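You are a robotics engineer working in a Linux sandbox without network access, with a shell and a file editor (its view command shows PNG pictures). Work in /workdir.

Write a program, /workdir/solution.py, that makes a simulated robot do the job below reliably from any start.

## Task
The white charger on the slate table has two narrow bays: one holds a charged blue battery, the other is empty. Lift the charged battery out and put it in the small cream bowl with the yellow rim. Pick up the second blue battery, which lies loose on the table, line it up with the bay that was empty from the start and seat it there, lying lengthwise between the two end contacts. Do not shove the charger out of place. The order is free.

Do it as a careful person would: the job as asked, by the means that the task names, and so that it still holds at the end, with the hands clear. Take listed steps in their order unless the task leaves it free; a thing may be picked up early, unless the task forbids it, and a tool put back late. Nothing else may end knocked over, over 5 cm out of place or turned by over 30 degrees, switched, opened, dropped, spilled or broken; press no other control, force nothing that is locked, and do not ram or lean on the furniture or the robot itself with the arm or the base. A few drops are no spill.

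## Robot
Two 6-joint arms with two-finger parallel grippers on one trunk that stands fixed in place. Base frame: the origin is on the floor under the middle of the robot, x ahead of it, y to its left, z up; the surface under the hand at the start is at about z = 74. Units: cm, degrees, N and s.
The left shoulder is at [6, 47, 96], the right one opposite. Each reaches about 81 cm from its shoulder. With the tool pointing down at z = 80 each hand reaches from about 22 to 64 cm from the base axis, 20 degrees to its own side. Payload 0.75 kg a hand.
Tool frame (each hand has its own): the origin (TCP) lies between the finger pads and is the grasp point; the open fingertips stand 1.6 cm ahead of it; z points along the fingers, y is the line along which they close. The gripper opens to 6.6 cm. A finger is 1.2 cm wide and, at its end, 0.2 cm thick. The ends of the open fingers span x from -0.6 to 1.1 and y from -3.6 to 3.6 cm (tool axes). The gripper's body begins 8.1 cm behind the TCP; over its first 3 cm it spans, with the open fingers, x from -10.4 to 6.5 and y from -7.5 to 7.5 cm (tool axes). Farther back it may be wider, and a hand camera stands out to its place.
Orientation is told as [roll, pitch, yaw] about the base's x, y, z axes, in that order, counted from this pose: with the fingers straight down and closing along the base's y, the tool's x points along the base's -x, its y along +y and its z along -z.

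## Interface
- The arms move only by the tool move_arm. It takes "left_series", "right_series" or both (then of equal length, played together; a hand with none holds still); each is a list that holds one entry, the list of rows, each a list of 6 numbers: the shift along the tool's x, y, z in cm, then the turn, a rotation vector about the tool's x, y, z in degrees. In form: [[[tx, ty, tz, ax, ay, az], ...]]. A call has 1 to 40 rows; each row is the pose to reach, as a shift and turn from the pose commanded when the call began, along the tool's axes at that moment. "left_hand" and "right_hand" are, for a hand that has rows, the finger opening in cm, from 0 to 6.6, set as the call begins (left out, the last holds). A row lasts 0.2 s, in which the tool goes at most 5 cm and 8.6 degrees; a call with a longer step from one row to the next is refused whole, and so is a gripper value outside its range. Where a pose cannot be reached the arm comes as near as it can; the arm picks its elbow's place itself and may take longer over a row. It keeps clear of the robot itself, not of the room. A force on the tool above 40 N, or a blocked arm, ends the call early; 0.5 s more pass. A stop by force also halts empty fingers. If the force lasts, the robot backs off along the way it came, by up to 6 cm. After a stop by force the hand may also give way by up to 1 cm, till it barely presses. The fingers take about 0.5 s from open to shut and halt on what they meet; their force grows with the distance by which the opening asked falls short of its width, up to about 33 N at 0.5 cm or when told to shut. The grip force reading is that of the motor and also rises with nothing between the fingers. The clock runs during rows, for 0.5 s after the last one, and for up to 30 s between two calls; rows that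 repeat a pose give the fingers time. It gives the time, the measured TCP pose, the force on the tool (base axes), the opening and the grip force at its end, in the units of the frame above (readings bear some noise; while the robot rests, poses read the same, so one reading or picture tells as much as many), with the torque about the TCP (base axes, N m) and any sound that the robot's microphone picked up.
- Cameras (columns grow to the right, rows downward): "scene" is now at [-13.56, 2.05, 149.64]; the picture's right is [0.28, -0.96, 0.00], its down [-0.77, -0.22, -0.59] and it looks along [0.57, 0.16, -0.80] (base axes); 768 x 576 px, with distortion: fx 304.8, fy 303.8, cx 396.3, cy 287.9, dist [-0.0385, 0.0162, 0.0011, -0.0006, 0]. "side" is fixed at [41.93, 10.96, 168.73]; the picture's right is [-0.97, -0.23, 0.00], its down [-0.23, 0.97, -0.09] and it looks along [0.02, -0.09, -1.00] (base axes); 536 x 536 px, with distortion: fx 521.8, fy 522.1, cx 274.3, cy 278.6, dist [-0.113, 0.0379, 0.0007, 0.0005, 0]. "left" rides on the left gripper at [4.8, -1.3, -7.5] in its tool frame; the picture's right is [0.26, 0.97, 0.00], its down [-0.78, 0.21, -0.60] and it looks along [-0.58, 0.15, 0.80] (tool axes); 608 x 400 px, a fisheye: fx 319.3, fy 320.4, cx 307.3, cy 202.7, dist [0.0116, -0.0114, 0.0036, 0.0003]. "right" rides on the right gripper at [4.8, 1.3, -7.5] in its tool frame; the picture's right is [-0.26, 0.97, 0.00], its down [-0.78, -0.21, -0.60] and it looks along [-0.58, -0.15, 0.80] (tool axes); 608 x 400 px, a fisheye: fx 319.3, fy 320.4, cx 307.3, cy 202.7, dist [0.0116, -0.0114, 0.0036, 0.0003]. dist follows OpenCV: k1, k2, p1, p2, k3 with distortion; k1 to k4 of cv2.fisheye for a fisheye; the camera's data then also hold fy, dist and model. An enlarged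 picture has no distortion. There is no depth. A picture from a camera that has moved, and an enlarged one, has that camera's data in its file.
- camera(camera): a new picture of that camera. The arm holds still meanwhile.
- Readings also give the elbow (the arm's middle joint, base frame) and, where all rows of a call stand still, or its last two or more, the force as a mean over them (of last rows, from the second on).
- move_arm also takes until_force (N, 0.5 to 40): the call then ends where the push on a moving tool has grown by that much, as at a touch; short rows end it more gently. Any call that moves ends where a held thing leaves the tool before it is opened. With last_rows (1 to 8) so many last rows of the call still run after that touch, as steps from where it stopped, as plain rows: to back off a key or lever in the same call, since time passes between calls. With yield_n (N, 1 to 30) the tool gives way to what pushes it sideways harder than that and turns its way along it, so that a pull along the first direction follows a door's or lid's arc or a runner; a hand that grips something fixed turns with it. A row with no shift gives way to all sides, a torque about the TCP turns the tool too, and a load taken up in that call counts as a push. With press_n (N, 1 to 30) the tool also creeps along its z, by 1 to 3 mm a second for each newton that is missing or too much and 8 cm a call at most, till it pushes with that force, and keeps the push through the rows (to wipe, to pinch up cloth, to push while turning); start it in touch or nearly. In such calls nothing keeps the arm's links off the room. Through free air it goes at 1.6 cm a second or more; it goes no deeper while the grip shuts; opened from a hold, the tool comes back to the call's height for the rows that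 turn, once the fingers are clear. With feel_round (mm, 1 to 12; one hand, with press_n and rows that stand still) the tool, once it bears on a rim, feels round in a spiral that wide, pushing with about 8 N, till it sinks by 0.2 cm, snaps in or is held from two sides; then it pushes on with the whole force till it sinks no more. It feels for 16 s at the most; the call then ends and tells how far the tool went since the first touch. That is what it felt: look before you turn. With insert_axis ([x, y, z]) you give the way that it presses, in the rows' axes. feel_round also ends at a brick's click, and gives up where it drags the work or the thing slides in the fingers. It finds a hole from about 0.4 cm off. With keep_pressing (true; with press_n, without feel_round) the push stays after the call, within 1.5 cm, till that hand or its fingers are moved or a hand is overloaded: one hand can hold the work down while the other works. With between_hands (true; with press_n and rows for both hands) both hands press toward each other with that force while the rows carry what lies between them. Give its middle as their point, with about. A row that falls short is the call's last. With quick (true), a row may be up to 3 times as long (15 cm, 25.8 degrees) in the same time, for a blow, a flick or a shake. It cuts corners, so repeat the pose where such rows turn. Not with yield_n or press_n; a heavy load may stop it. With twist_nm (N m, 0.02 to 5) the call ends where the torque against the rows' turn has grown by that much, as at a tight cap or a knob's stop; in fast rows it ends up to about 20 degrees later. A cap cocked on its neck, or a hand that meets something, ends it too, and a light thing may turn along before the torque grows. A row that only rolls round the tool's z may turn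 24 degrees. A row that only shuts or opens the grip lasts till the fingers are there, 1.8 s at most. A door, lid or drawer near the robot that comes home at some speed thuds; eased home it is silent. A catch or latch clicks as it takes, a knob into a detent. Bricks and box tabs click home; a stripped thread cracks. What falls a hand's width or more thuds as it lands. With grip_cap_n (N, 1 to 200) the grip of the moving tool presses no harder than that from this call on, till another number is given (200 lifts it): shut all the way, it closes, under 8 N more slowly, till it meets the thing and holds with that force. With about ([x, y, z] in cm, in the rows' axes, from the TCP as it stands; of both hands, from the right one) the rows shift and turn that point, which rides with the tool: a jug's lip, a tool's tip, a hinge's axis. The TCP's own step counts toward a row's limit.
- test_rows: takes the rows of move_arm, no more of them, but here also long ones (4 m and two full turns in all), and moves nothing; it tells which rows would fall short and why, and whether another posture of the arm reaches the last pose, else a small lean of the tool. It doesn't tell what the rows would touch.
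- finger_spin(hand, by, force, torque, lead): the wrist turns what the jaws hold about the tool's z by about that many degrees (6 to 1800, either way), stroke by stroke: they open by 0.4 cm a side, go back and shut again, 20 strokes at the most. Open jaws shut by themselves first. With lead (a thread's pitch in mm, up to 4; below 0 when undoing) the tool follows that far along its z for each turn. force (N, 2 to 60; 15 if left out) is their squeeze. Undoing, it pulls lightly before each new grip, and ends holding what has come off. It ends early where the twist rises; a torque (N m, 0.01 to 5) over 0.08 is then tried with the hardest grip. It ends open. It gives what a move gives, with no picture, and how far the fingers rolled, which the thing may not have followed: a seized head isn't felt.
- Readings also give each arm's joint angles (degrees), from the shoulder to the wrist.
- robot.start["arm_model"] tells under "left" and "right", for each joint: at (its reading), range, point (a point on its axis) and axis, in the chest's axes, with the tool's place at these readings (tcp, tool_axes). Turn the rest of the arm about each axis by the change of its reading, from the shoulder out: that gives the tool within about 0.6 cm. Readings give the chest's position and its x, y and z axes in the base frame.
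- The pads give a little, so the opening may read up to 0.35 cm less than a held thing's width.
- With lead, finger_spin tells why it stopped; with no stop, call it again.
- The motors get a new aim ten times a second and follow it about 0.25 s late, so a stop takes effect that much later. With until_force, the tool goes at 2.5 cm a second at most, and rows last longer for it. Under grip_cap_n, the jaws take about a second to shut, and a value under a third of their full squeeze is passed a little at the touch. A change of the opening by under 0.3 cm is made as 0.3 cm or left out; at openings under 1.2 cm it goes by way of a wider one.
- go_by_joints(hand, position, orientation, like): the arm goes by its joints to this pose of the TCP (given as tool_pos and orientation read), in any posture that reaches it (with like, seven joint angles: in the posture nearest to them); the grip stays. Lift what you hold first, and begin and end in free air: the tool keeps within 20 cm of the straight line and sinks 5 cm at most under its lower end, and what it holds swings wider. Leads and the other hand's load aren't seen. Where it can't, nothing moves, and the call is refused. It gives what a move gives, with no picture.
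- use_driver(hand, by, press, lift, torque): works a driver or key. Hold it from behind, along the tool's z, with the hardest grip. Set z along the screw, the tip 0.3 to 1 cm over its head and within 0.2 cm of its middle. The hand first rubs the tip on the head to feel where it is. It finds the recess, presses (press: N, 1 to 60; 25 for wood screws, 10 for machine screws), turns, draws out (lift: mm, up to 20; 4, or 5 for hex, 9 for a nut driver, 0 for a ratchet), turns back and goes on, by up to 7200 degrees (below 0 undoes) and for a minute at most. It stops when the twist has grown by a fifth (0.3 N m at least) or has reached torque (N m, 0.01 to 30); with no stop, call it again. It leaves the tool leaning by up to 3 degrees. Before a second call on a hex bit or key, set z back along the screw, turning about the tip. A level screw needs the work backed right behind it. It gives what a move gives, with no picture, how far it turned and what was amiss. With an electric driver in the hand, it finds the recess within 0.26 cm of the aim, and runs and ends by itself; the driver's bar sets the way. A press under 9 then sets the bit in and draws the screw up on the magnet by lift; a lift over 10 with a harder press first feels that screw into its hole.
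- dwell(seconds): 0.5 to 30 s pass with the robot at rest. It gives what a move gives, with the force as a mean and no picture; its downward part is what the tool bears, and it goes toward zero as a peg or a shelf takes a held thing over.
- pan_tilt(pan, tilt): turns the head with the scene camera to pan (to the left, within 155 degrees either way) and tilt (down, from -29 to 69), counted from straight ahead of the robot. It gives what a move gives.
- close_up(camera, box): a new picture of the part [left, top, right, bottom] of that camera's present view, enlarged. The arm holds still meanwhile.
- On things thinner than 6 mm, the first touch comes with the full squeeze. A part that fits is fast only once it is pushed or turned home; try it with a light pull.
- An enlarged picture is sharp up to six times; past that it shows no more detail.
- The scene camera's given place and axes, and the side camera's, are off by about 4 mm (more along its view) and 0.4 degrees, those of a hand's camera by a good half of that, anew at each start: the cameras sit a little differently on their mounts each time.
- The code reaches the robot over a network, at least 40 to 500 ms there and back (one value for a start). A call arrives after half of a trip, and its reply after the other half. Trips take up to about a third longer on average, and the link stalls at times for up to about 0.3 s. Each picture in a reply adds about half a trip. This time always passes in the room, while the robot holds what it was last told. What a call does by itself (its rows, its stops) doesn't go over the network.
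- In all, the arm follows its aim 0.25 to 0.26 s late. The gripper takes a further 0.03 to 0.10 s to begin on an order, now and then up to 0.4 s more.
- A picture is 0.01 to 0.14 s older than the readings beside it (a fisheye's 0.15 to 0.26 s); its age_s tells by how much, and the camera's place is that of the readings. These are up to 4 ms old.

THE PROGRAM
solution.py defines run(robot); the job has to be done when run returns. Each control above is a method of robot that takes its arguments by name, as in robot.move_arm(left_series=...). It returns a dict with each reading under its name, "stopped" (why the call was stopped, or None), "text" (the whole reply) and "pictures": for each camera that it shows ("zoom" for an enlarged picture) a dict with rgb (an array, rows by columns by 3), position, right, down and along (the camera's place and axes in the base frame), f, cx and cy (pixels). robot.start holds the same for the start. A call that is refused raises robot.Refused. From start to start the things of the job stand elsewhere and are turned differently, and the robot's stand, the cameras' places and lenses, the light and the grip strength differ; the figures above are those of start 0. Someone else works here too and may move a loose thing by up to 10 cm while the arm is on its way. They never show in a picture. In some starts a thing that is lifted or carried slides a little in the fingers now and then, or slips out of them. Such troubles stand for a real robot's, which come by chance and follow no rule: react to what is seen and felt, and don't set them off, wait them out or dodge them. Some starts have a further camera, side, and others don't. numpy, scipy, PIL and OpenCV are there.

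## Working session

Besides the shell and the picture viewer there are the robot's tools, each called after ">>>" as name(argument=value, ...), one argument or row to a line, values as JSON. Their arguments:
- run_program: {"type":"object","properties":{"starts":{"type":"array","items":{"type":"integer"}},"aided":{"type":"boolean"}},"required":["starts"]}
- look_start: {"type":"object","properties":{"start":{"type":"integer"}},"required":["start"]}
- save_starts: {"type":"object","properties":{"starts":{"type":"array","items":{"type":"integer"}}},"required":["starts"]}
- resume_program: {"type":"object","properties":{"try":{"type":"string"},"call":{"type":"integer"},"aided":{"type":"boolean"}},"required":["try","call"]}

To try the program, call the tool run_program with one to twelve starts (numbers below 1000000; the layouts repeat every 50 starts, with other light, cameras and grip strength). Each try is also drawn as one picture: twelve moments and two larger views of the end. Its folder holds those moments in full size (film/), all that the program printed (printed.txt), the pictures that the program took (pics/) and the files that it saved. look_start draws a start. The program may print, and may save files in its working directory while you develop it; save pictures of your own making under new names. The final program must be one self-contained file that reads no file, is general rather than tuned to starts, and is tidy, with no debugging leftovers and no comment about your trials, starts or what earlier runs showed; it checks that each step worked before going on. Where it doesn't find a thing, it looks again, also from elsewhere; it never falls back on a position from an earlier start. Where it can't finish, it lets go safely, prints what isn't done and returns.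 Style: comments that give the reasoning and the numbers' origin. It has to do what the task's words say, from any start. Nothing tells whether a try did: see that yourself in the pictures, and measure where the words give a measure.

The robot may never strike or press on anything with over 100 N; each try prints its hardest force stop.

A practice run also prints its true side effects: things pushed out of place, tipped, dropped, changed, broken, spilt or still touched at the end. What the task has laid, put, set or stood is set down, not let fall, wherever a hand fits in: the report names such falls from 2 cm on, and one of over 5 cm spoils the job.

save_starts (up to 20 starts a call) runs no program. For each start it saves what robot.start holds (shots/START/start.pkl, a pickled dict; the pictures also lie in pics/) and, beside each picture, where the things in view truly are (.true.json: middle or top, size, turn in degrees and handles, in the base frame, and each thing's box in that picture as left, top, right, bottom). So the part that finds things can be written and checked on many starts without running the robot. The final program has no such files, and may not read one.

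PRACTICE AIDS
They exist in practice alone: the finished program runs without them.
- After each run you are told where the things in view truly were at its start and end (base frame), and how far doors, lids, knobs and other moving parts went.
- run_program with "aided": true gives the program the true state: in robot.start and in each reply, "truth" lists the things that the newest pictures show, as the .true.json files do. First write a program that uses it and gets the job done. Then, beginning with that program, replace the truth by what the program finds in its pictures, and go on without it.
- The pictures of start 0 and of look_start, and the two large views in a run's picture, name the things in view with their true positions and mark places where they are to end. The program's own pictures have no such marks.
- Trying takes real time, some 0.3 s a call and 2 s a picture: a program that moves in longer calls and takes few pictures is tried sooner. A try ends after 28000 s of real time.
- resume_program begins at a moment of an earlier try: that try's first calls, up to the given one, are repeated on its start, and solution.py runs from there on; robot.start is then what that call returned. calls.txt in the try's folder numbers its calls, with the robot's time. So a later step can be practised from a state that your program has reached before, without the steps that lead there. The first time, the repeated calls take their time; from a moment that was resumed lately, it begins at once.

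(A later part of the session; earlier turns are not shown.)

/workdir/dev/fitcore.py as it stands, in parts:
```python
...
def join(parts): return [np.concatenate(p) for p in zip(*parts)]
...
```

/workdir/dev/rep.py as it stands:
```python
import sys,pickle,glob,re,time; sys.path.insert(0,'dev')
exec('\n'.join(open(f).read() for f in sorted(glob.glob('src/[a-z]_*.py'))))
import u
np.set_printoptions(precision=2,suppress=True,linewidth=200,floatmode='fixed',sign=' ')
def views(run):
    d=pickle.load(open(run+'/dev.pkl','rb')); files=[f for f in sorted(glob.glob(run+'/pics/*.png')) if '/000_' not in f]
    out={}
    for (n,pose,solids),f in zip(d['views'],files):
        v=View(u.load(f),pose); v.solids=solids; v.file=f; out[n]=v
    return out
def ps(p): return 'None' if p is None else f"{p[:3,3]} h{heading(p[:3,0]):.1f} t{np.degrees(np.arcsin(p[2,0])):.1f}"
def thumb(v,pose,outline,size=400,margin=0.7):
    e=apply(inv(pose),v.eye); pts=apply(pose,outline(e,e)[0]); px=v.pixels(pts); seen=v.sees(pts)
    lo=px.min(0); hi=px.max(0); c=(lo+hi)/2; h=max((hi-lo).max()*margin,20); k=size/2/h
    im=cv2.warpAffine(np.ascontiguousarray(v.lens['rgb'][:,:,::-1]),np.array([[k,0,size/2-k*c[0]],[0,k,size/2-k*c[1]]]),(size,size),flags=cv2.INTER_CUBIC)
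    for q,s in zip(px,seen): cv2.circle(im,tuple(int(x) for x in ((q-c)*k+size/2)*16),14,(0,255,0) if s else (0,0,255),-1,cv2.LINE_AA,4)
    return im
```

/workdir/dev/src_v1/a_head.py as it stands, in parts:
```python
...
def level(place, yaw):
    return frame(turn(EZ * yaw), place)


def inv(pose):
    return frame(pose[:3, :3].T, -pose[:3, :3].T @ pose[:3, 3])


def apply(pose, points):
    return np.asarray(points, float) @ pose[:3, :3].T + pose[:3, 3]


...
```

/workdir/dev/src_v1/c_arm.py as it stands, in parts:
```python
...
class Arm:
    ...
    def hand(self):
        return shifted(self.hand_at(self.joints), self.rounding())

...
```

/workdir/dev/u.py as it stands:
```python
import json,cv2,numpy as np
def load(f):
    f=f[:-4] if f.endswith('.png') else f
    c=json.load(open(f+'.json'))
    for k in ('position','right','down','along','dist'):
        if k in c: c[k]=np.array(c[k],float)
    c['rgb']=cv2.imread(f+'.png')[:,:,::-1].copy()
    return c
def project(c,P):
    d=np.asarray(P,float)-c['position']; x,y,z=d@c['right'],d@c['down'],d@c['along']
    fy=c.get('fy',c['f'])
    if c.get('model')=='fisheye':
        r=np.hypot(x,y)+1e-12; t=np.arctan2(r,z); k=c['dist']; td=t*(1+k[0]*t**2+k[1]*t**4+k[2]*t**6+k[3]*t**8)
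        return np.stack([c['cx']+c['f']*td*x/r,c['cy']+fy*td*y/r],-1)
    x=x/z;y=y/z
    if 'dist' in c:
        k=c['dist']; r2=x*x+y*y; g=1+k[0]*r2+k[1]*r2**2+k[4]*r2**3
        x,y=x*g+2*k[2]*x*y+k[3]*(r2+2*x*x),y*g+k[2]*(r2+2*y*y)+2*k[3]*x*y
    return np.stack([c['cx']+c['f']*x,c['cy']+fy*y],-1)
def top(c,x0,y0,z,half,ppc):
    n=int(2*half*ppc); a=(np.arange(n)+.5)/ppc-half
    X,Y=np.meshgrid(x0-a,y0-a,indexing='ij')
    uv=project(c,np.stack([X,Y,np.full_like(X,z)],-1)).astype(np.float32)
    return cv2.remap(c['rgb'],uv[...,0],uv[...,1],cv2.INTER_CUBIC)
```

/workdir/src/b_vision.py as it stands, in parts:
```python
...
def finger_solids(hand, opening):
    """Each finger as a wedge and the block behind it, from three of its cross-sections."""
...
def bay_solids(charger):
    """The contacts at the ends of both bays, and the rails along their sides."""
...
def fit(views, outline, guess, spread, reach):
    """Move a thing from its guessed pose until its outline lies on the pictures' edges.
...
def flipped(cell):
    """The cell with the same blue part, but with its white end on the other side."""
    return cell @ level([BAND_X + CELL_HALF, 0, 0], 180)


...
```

```bash
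cd /workdir && cat > dev/an4.py <<'E'
import pickle,sys,numpy as np
np.set_printoptions(precision=2,suppress=True,linewidth=220,floatmode='fixed',sign=' ')
L=pickle.load(open(sys.argv[1]+'/log.pkl','rb'))
f=lambda v:' '.join(f'{x:5.2f}' for x in v); g=lambda v:' '.join(f'{x:4.1f}' for x in v)
for kind,k,q0,a0,a1,qs,es,t in L[:44]:
    print(kind,'dq',g(qs[0]-q0),'| later',g(qs[1]-qs[0]),'|',g(qs[3]-qs[1]),'| lag',f(a1-qs[3]),'| e0',f(es[0]),'e1',f(es[1]),'e3',f(es[3]))
for kind in range(4):
    E=np.array([l[6] for l in L if l[0]==kind]); print(kind,'mean',E.mean(0)[[0,1,3]].ravel(),'std',E.std(0)[[0,1,3]].ravel())
E
python3 dev/an4.py runs/010_start7
```

```text
0 dq  0.3  2.4 -2.4  0.0 -0.4  0.5 | later  0.1  0.1  0.0  0.1  0.0  0.0 |  0.0  0.0 -0.1  0.0 -0.1  0.0 | lag  0.18 -0.44 -0.75 -0.18 -0.05  0.07 | e0  0.05 -0.09 -0.13 e1  0.04 -0.07 -0.18 e3  0.06 -0.05 -0.18
1 dq  0.0  0.0  0.0 -0.5 -0.4  0.4 | later  0.0  0.1 -0.1  0.0  0.0  0.0 |  0.0  0.0  0.0  0.0  0.0  0.0 | lag  0.18 -0.54 -0.65 -0.38  0.07  0.04 | e0 -0.02  0.19  0.06 e1 -0.02  0.20  0.05 e3 -0.02  0.22  0.03
2 dq  0.0  0.0  0.0 -0.5 -0.4  0.3 | later  0.0  0.0  0.0  0.0  0.0  0.0 |  0.0  0.1  0.0  0.0 -0.1  0.0 | lag  0.18 -0.64 -0.65 -0.15  0.15  0.09 | e0  0.04  0.09  0.05 e1  0.03  0.10  0.04 e3  0.02  0.11  0.02
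3 dq  0.2  0.6 -0.1  0.7 -0.3 -0.3 | later  0.0  0.1  0.0  0.1  0.0  0.0 |  0.0  0.0 -0.1  0.0  0.0  0.0 | lag -0.02 -0.56 -0.45  0.14 -0.09 -0.09 | e0 -0.06  0.11 -0.19 e1 -0.07  0.13 -0.19 e3 -0.08  0.14 -0.21
0 dq  0.0 -2.5  2.4  0.2  1.1 -0.1 | later  0.0 -0.1  0.0  0.0  0.0  0.0 |  0.0 -0.1  0.1  0.0  0.0  0.0 | lag -0.02 -2.51 -0.37  0.02  0.29 -0.47 | e0 -0.14 -0.05 -0.11 e1 -0.15 -0.07 -0.10 e3 -0.17 -0.10 -0.07
1 dq  0.0  0.0  0.2 -0.3  0.1 -0.3 | later  0.0 -0.1  0.0  0.0  0.1  0.0 |  0.0  0.0  0.0  0.0  0.0  0.0 | lag -0.02 -2.41 -0.57 -0.07  0.46 -0.17 | e0  0.05  0.04 -0.01 e1  0.06  0.04  0.02 e3  0.06  0.03  0.07
2 dq  0.0  0.0 -0.1  0.1  0.5  0.0 | later  0.0 -0.1  0.0  0.0  0.0  0.0 |  0.0  0.0  0.0  0.0  0.0  0.0 | lag -0.02 -2.31 -0.47  0.23  0.20 -0.39 | e0  0.05  0.01  0.05 e1  0.06  0.02  0.09 e3  0.05  0.06  0.13
3 dq  0.0  0.4  0.0  0.4 -0.2 -0.5 | later  0.0  0.1 -0.1  0.0  0.0  0.0 |  0.0  0.0  0.0  0.0  0.0  0.0 | lag -0.02 -0.32 -0.37 -0.03 -0.12  0.21 | e0 -0.01  0.06  0.05 e1 -0.01  0.06  0.03 e3 -0.01  0.06 -0.00
0 dq -1.1  1.5 -4.6  0.1  2.1 -1.2 | later  0.0  0.0  0.0  0.0  0.0  0.0 |  0.0  0.0  0.0  0.0  0.0  0.0 | lag -0.17 -0.64 -0.50  0.11 -0.08 -0.20 | e0 -0.04  0.02 -0.13 e1 -0.03  0.02 -0.13 e3 -0.02  0.02 -0.15
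1 dq  0.0  0.0  0.1  0.0  0.1  0.0 | later -0.1  0.0  0.0  0.0  0.0  0.0 |  0.0  0.1  0.0  0.0  0.0  0.0 | lag -0.07 -0.74 -0.60  0.11  0.66 -0.35 | e0  0.10  0.11 -0.06 e1  0.10  0.07 -0.09 e3  0.09  0.03 -0.14
2 dq -0.1  0.0  0.0 -0.6  0.6 -0.1 | later  0.0  0.0  0.0  0.0  0.0  0.0 |  0.1  0.0 -0.1  0.0  0.0  0.0 | lag -0.07 -0.74 -0.50  0.10  0.02 -0.25 | e0  0.07 -0.14  0.01 e1  0.07 -0.13  0.02 e3  0.07 -0.11  0.02
3 dq  0.0  0.6  0.0  0.0 -0.8  0.1 | later  0.0  0.0  0.0  0.0  0.0  0.0 | -0.1  0.0  0.0  0.0  0.0  0.0 | lag  0.03 -0.36 -0.50 -0.40 -0.06  0.33 | e0 -0.02  0.07 -0.01 e1 -0.02  0.06 -0.04 e3 -0.02  0.04 -0.10
0 dq  1.4 -4.3  7.2  0.2 -3.2  2.3 | later  0.0  0.0  0.0  0.0  0.0  0.0 |  0.0 -0.1  0.1  0.0  0.0  0.0 | lag  0.11 -2.77 -0.04  0.01 -0.29  0.03 | e0 -0.05  0.01 -0.08 e1 -0.06  0.00 -0.07 e3 -0.08  0.00 -0.05
1 dq  0.0 -0.1  0.3  0.8  0.3 -0.4 | later  0.0  0.0  0.0  0.0 -0.1  0.0 |  0.0 -0.1  0.1  0.0  0.0  0.0 | lag  0.11 -2.57 -0.44  0.04  0.16 -0.05 | e0 -0.15 -0.09 -0.12 e1 -0.15 -0.09 -0.10 e3 -0.16 -0.10 -0.07
2 dq  0.0  0.0  0.0 -0.2  0.0  0.1 | later  0.0 -0.1  0.1  0.0  0.0  0.0 |  0.0  0.0  0.0  0.0  0.0  0.0 | lag  0.11 -2.47 -0.54 -0.28  0.42  0.20 | e0 -0.02  0.07  0.03 e1 -0.02  0.06  0.05 e3  0.02  0.04  0.09
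3 dq  0.0  0.7  0.1 -0.2 -0.5  0.2 | later  0.0  0.0 -0.1  0.0  0.0  0.0 |  0.0  0.0  0.0  0.0  0.0  0.0 | lag  0.11 -0.48 -0.54 -0.08 -0.03  0.12 | e0  0.03 -0.03 -0.23 e1  0.04 -0.03 -0.23 e3  0.05 -0.02 -0.24
0 dq  0.2  0.7 -3.8 -0.2  2.5 -0.9 | later  0.0  0.0 -0.1  0.0  0.0  0.0 |  0.0  0.1 -0.1  0.0  0.0  0.0 | lag  0.12 -0.61 -0.48 -0.32  0.02  0.25 | e0 -0.06 -0.02 -0.11 e1 -0.05 -0.00 -0.09 e3 -0.03  0.03 -0.07
1 dq  0.0  0.0  0.0 -0.3  0.0  0.1 | later  0.0  0.0  0.0 -0.3  0.0  0.1 |  0.0  0.0  0.0  0.0  0.0  0.0 | lag  0.12 -0.61 -0.48 -0.17  0.33  0.15 | e0 -0.06  0.14  0.03 e1  0.03  0.05  0.02 e3  0.01  0.05 -0.01
2 dq  0.0  0.0  0.0  0.4  1.1 -0.5 | later  0.0  0.1 -0.1  0.0  0.0  0.0 |  0.0  0.0 -0.1  0.0  0.1  0.0 | lag  0.12 -0.71 -0.28 -0.18 -0.29  0.10 | e0 -0.15 -0.03 -0.07 e1 -0.14 -0.02 -0.05 e3 -0.11  0.01 -0.03
3 dq  0.0  0.7  0.2 -0.1 -1.3  0.2 | later  0.0  0.0  0.1  0.0 -0.1  0.0 |  0.0  0.0  0.0  0.0  0.0  0.0 | lag  0.12 -0.45 -0.58 -0.25  0.20  0.29 | e0 -0.05  0.00 -0.24 e1 -0.06 -0.01 -0.28 e3 -0.08 -0.02 -0.38
0 dq -1.3 -3.6  5.3  0.2 -2.7 -0.3 | later -0.1 -0.1  0.1  0.0  0.0  0.0 |  0.0 -0.1  0.1  0.0  0.0  0.0 | lag -0.04 -2.64 -0.15  0.02 -0.13 -0.06 | e0  0.01 -0.01 -0.01 e1  0.01 -0.03  0.01 e3  0.01 -0.06  0.03
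1 dq  0.0  0.0  0.0  0.0 -0.4  0.4 | later  0.0  0.0  0.0  0.0  0.0  0.0 |  0.0 -0.1  0.0  0.1  0.0  0.0 | lag -0.04 -2.54 -0.15 -0.08 -0.36 -0.05 | e0 -0.03 -0.04  0.07 e1 -0.03 -0.05  0.09 e3 -0.03 -0.06  0.12
2 dq  0.0  0.0  0.0  0.5  0.3 -0.2 | later  0.0 -0.1  0.0  0.0  0.1 -0.1 |  0.0  0.0  0.0  0.0  0.0  0.0 | lag -0.04 -2.44 -0.15  0.14 -0.12 -0.08 | e0 -0.08 -0.08 -0.04 e1 -0.08 -0.08 -0.01 e3 -0.06 -0.08  0.05
3 dq  0.0  0.5  0.3 -0.7 -0.8  0.2 | later  0.0  0.0  0.1  0.0  0.0  0.0 | -0.1  0.1  0.1  0.0 -0.1  0.1 | lag  0.06 -0.32 -0.65 -0.37  0.42  0.24 | e0 -0.02  0.07 -0.11 e1 -0.02  0.04 -0.16 e3 -0.04  0.01 -0.24
0 dq -0.4  3.4 -6.9  0.5  3.5 -1.7 | later  0.0  0.0 -0.1  0.0  0.1  0.0 |  0.0  0.1 -0.1  0.0  0.0  0.0 | lag -0.04 -0.62 -0.51 -0.02 -0.09  0.10 | e0  0.02 -0.08 -0.19 e1  0.04 -0.07 -0.17 e3  0.07 -0.05 -0.15
1 dq  0.0  0.0  0.0  0.7  0.0 -0.1 | later  0.0  0.0  0.0  0.0  0.0  0.0 |  0.0  0.0  0.0  0.0  0.0  0.0 | lag -0.04 -0.62 -0.51  0.19  0.38 -0.34 | e0  0.03  0.02 -0.05 e1  0.02  0.02 -0.06 e3  0.02  0.01 -0.08
2 dq  0.0  0.1  0.0  0.0 -0.9  0.3 | later  0.0  0.0  0.0  0.0  0.0  0.0 |  0.0  0.0  0.0  0.0  0.0  0.0 | lag -0.04 -0.72 -0.51 -0.23  0.01  0.08 | e0  0.05  0.10  0.03 e1  0.06  0.09  0.02 e3  0.07  0.08  0.00
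3 dq  0.0  0.3  0.0  0.5 -0.5  0.0 | later  0.0  0.0  0.0  0.0  0.0  0.0 |  0.0  0.1  0.1  0.1  0.0  0.0 | lag -0.04 -0.22 -0.61  0.08 -0.08 -0.30 | e0  0.05  0.05  0.12 e1  0.04  0.04  0.08 e3 -0.01  0.02  0.02
0 dq -0.3 -3.0  3.1 -1.3  0.4 -0.1 | later  0.0 -0.1  0.0  0.0  0.0  0.0 |  0.0  0.0  0.1 -0.1  0.1  0.0 | lag -0.03 -2.46 -0.48 -0.25  0.41 -0.20 | e0 -0.07 -0.07 -0.06 e1 -0.08 -0.09 -0.05 e3 -0.08 -0.13 -0.02
1 dq  0.0 -0.1  0.1  0.1  0.0  0.0 | later  0.0  0.0  0.0  0.0  0.0  0.0 |  0.0 -0.1  0.1  0.0  0.0  0.0 | lag -0.03 -2.26 -0.68  0.38  0.62 -0.42 | e0  0.15  0.03  0.02 e1  0.13  0.02  0.02 e3  0.12  0.00  0.04
2 dq  0.0  0.0 -0.3 -0.3  0.5 -0.1 | later  0.0  0.0  0.0  0.0  0.0  0.0 |  0.0 -0.1 -0.1  0.0  0.0  0.0 | lag -0.03 -2.16 -0.28 -0.37 -0.11  0.44 | e0 -0.02  0.03  0.13 e1 -0.01  0.04  0.18 e3  0.06  0.06  0.31
3 dq  0.0  0.4  0.2  0.3  0.4  0.0 | later  0.0  0.0  0.0  0.0  0.0  0.0 |  0.0  0.0  0.1  0.0  0.0  0.0 | lag -0.03 -0.25 -0.58  0.25  0.24 -0.41 | e0 -0.06 -0.06 -0.03 e1 -0.08 -0.07 -0.07 e3 -0.09 -0.08 -0.12
0 dq  2.0  1.2  0.5 -0.7 -1.7  2.8 | later  0.0  0.0  0.0  0.0  0.0  0.0 |  0.1  0.1  0.0  0.0  0.0  0.0 | lag  0.11 -0.58 -0.13 -0.11 -0.55 -0.02 | e0 -0.17 -0.22 -0.28 e1 -0.17 -0.21 -0.30 e3 -0.16 -0.20 -0.35
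1 dq  0.0  0.0  0.0  0.0  0.0  0.0 | later  0.0  0.0  0.0  0.0  0.0  0.0 |  0.0  0.0  0.1  0.0 -0.7  0.2 | lag  0.11 -0.58 -0.23 -0.33  0.14  0.14 | e0 -0.11 -0.07 -0.01 e1 -0.11 -0.07 -0.02 e3 -0.04  0.04 -0.09
2 dq  0.0  0.1  0.0 -0.1 -0.3  0.1 | later  0.0  0.0  0.0  0.0  0.0  0.0 |  0.0  0.0  0.0  0.0  0.0  0.0 | lag  0.11 -0.68 -0.23 -0.43 -0.34  0.32 | e0 -0.10  0.05 -0.04 e1 -0.10  0.05 -0.05 e3 -0.10  0.06 -0.06
3 dq  0.0  0.7  0.0  0.2 -0.1  0.2 | later  0.1  0.0  0.0  0.0  0.0  0.0 |  0.0  0.0  0.0  0.0 -0.1  0.0 | lag  0.01 -0.51 -0.23  0.15 -0.22  0.12 | e0 -0.12 -0.02 -0.18 e1 -0.13 -0.02 -0.20 e3 -0.12 -0.04 -0.21
0 dq -2.1  0.7 -2.6  0.4  1.3 -2.7 | later  0.0  0.0 -0.1  0.0  0.0  0.0 |  0.0  0.0 -0.1  0.0  0.0  0.0 | lag -0.17 -0.54 -0.54  0.05 -0.04 -0.46 | e0 -0.08 -0.00 -0.15 e1 -0.05  0.02 -0.14 e3 -0.02  0.03 -0.12
1 dq -0.1  0.1  0.0  0.4  0.5 -0.2 | later  0.0  0.0  0.0  0.0  0.1  0.0 |  0.0  0.0 -0.1  0.0  0.0  0.0 | lag -0.07 -0.64 -0.44  0.09  0.22 -0.24 | e0  0.03  0.03 -0.05 e1  0.03  0.03 -0.06 e3  0.06  0.03 -0.07
2 dq  0.0  0.0  0.0 -0.4  0.0  0.3 | later  0.0  0.0  0.0  0.0  0.0  0.0 |  0.0  0.1  0.1  0.0  0.0  0.0 | lag -0.07 -0.74 -0.54 -0.32  0.43  0.05 | e0  0.02  0.07  0.00 e1  0.02  0.06 -0.02 e3  0.02  0.04 -0.05
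3 dq  0.0  0.4  0.0  0.1 -0.8  0.2 | later  0.0  0.0  0.0  0.0  0.0  0.0 | -0.1  0.0  0.0  0.0  0.0  0.0 | lag  0.03 -0.20 -0.54  0.25  0.16 -0.15 | e0  0.11  0.10  0.10 e1  0.11  0.09  0.07 e3  0.10  0.08  0.03
0 dq  0.7  1.4 -3.4 -0.1  2.1  0.2 | later  0.0  0.0 -0.1  0.0  0.0  0.1 |  0.0  0.0 -0.1  0.0  0.0  0.0 | lag  0.14 -0.55 -0.68 -0.17  0.15  0.40 | e0 -0.08 -0.08 -0.25 e1 -0.06 -0.05 -0.23 e3 -0.04 -0.02 -0.22
1 dq  0.0  0.0  0.0  0.2  0.4 -0.2 | later  0.0  0.1 -0.1  0.0  0.0  0.0 |  0.0  0.0 -0.1  0.0  0.0  0.0 | lag  0.14 -0.65 -0.48  0.04 -0.00 -0.10 | e0 -0.08  0.03 -0.03 e1 -0.08  0.05 -0.03 e3 -0.08  0.07 -0.03
2 dq  0.0  0.0  0.1  0.4  0.7 -0.4 | later  0.0  0.0 -0.1  0.0  0.0  0.0 |  0.0  0.1  0.0  0.0  0.1  0.0 | lag  0.14 -0.75 -0.48 -0.13  0.07  0.02 | e0 -0.07  0.04 -0.08 e1 -0.09  0.02 -0.09 e3 -0.09  0.02 -0.10
3 dq  0.0  0.5  0.0 -0.1  0.2  0.0 | later  0.0  0.0  0.0  0.0  0.0  0.0 |  0.0  0.1  0.0  0.0  0.0  0.0 | lag  0.14 -0.42 -0.48 -0.03  0.11  0.02 | e0 -0.01 -0.05 -0.07 e1 -0.01 -0.05 -0.09 e3 -0.03 -0.04 -0.16
0 mean [-0.04 -0.08 -0.17 -0.04 -0.08 -0.17 -0.03 -0.08 -0.16] std [ 0.07  0.08  0.09  0.07  0.08  0.09  0.08  0.08  0.11]
1 mean [ 0.01  0.04 -0.00  0.01  0.03  0.00  0.01  0.03  0.01] std [ 0.08  0.07  0.06  0.08  0.07  0.07  0.08  0.07  0.11]
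2 mean [-0.01  0.03 -0.02 -0.01  0.03 -0.01 -0.00  0.03 -0.01] std [ 0.06  0.07  0.07  0.06  0.06  0.08  0.05  0.06  0.12]
3 mean [ 0.00  0.04 -0.07 -0.00  0.03 -0.09 -0.01  0.03 -0.13] std [ 0.06  0.07  0.12  0.07  0.07  0.12  0.07  0.07  0.12]
```

```bash
cd /workdir && cat > dev/t_pk.py <<'E'
exec(open('dev/rep.py').read())
run='runs/008_start7'; V=views(run); cams=pickle.load(open('/tmp/cams.pkl','rb'))
C=level([44.33,-5.17,76],-0.3); T=[]
for n,op in ((273,1.86),(275,1.86),(277,1.86),(282,1.86),(284,1.86)):
    w=V[n]; hand=w.pose@inv(cams['right']); w.solids=finger_solids(hand,op)
    c1,h,s=fit([w],charger_outline,C,[0.5,0.5,0.5,4,4,4],0.9)
    c1,h,s=fit([w],charger_outline,c1,[0.5,0.5,0.5,4,4,4],0.3)
    w.pose=C@inv(c1)@w.pose; hand=w.pose@inv(cams['right']); w.solids=finger_solids(hand,op)+bay_solids(C)
    g=level([45.9,-7.3,76.715],0); c,h1,s1=fit([w],cell_outline,g,[0.5,0.5,0.5,0.01,6,6],0.4)
    print(n,h,s,h1,s1,ps(inv(C)@c),'hand',apply(inv(C),hand[:3,3])); T.append(thumb(w,c,cell_outline,300))
for n,op,g,name in ((23,3,level([36.2,-32.9,74.5],-101),'right'),(25,3,None,'right'),(27,3,None,'right'),(30,3,None,'right'),(298,3,level([29.76,1.24,74.5],122),'left'),(300,3,None,'left'),(302,3,None,'left'),(307,3,None,'left')):
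    w=V[n]; hand=w.pose@inv(cams[name]); w.solids=finger_solids(hand,op); g=c if g is None else g
    c,h1,s1=fit([w],cell_outline,g,[0.5,0.5,0.5,0.01,6,6],0.4); o=fit([w],cell_outline,flipped(c),[0.5,0.5,0.5,0.01,6,6],0.2)
    print(n,h1,s1,'flip',o[1],ps(c),'in hand',(inv(hand)@c)[:3,3]); T.append(thumb(w,c,cell_outline,300))
for n,ys in((11,[-2.2]),(16,[-2.2]),(78,[-2.2]),(269,[-2.2,2.2]),(323,[2.2])):
    w=V[n]; w.solids=bay_solids(C)
    for y in ys:
        c,h1,s1=fit([w],cell_outline,C@level([1.6,y,0.715],0),[0.5,0.5,0.01,0.01,3,3],0.4)
        print(n,h1,s1,ps(inv(C)@c)); T.append(thumb(w,c,cell_outline,300))
while len(T)%5: T.append(T[0]*0)
cv2.imwrite('/tmp/a.png',np.vstack([np.hstack(T[i:i+5]) for i in range(0,len(T),5)]))
E
python3 dev/t_pk.py
```

```text
273 120 123 56 84 [ 1.41 -1.98  1.07] h0.6 t0.1 hand [-0.49 -1.39  6.79]
275 68 74 59 68 [ 1.09 -2.00  1.26] h-2.5 t-3.1 hand [ 0.87 -2.44  2.91]
277 72 78 69 84 [ 1.66 -2.18  0.57] h-1.8 t-0.2 hand [ 1.15 -2.21  1.75]
282 76 81 61 84 [ 1.68 -2.20  0.55] h-0.4 t-0.1 hand [ 1.51 -2.07  0.74]
284 76 82 74 83 [ 1.63 -2.19  0.61] h-0.2 t-0.5 hand [ 1.42 -2.17  0.67]
23 91 98 flip 58 [ 36.18 -32.96  74.41] h-101.3 t-0.2 in hand [-0.15  0.41  5.97]
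25 88 98 flip 58 [ 36.18 -32.95  74.51] h-101.1 t-0.6 in hand [-0.06 -0.13  2.09]
27 78 98 flip 54 [ 36.18 -32.99  74.53] h-101.2 t-0.5 in hand [-0.18 -0.04  0.77]
30 80 98 flip 56 [ 36.18 -32.99  74.53] h-101.6 t-0.4 in hand [-0.02 -0.01 -0.49]
298 84 98 flip 73 [ 29.78   1.21  74.41] h122.1 t-2.5 in hand [ 1.36  0.16  4.48]
300 95 98 flip 60 [ 29.75   1.27  74.61] h122.0 t-1.4 in hand [ 0.01 -0.12  1.90]
302 88 98 flip 60 [ 29.75   1.25  74.58] h121.9 t-1.5 in hand [-0.28  0.13  0.78]
307 88 98 flip 52 [ 29.76   1.25  74.58] h122.1 t-1.2 in hand [-0.07  0.08 -0.49]
11 53 67 [ 1.60 -1.97  0.72] h-0.2 t-0.5
16 62 68 [ 1.58 -1.99  0.71] h-1.5 t-1.2
78 60 67 [ 1.60 -1.98  0.71] h-0.5 t-0.1
269 58 68 [ 1.58 -2.00  0.71] h-1.7 t-1.3
269 62 98 [ 1.60  1.98  0.72] h-1.7 t0.1
323 73 98 [ 1.59  2.04  0.71] h-0.8 t-1.4
```

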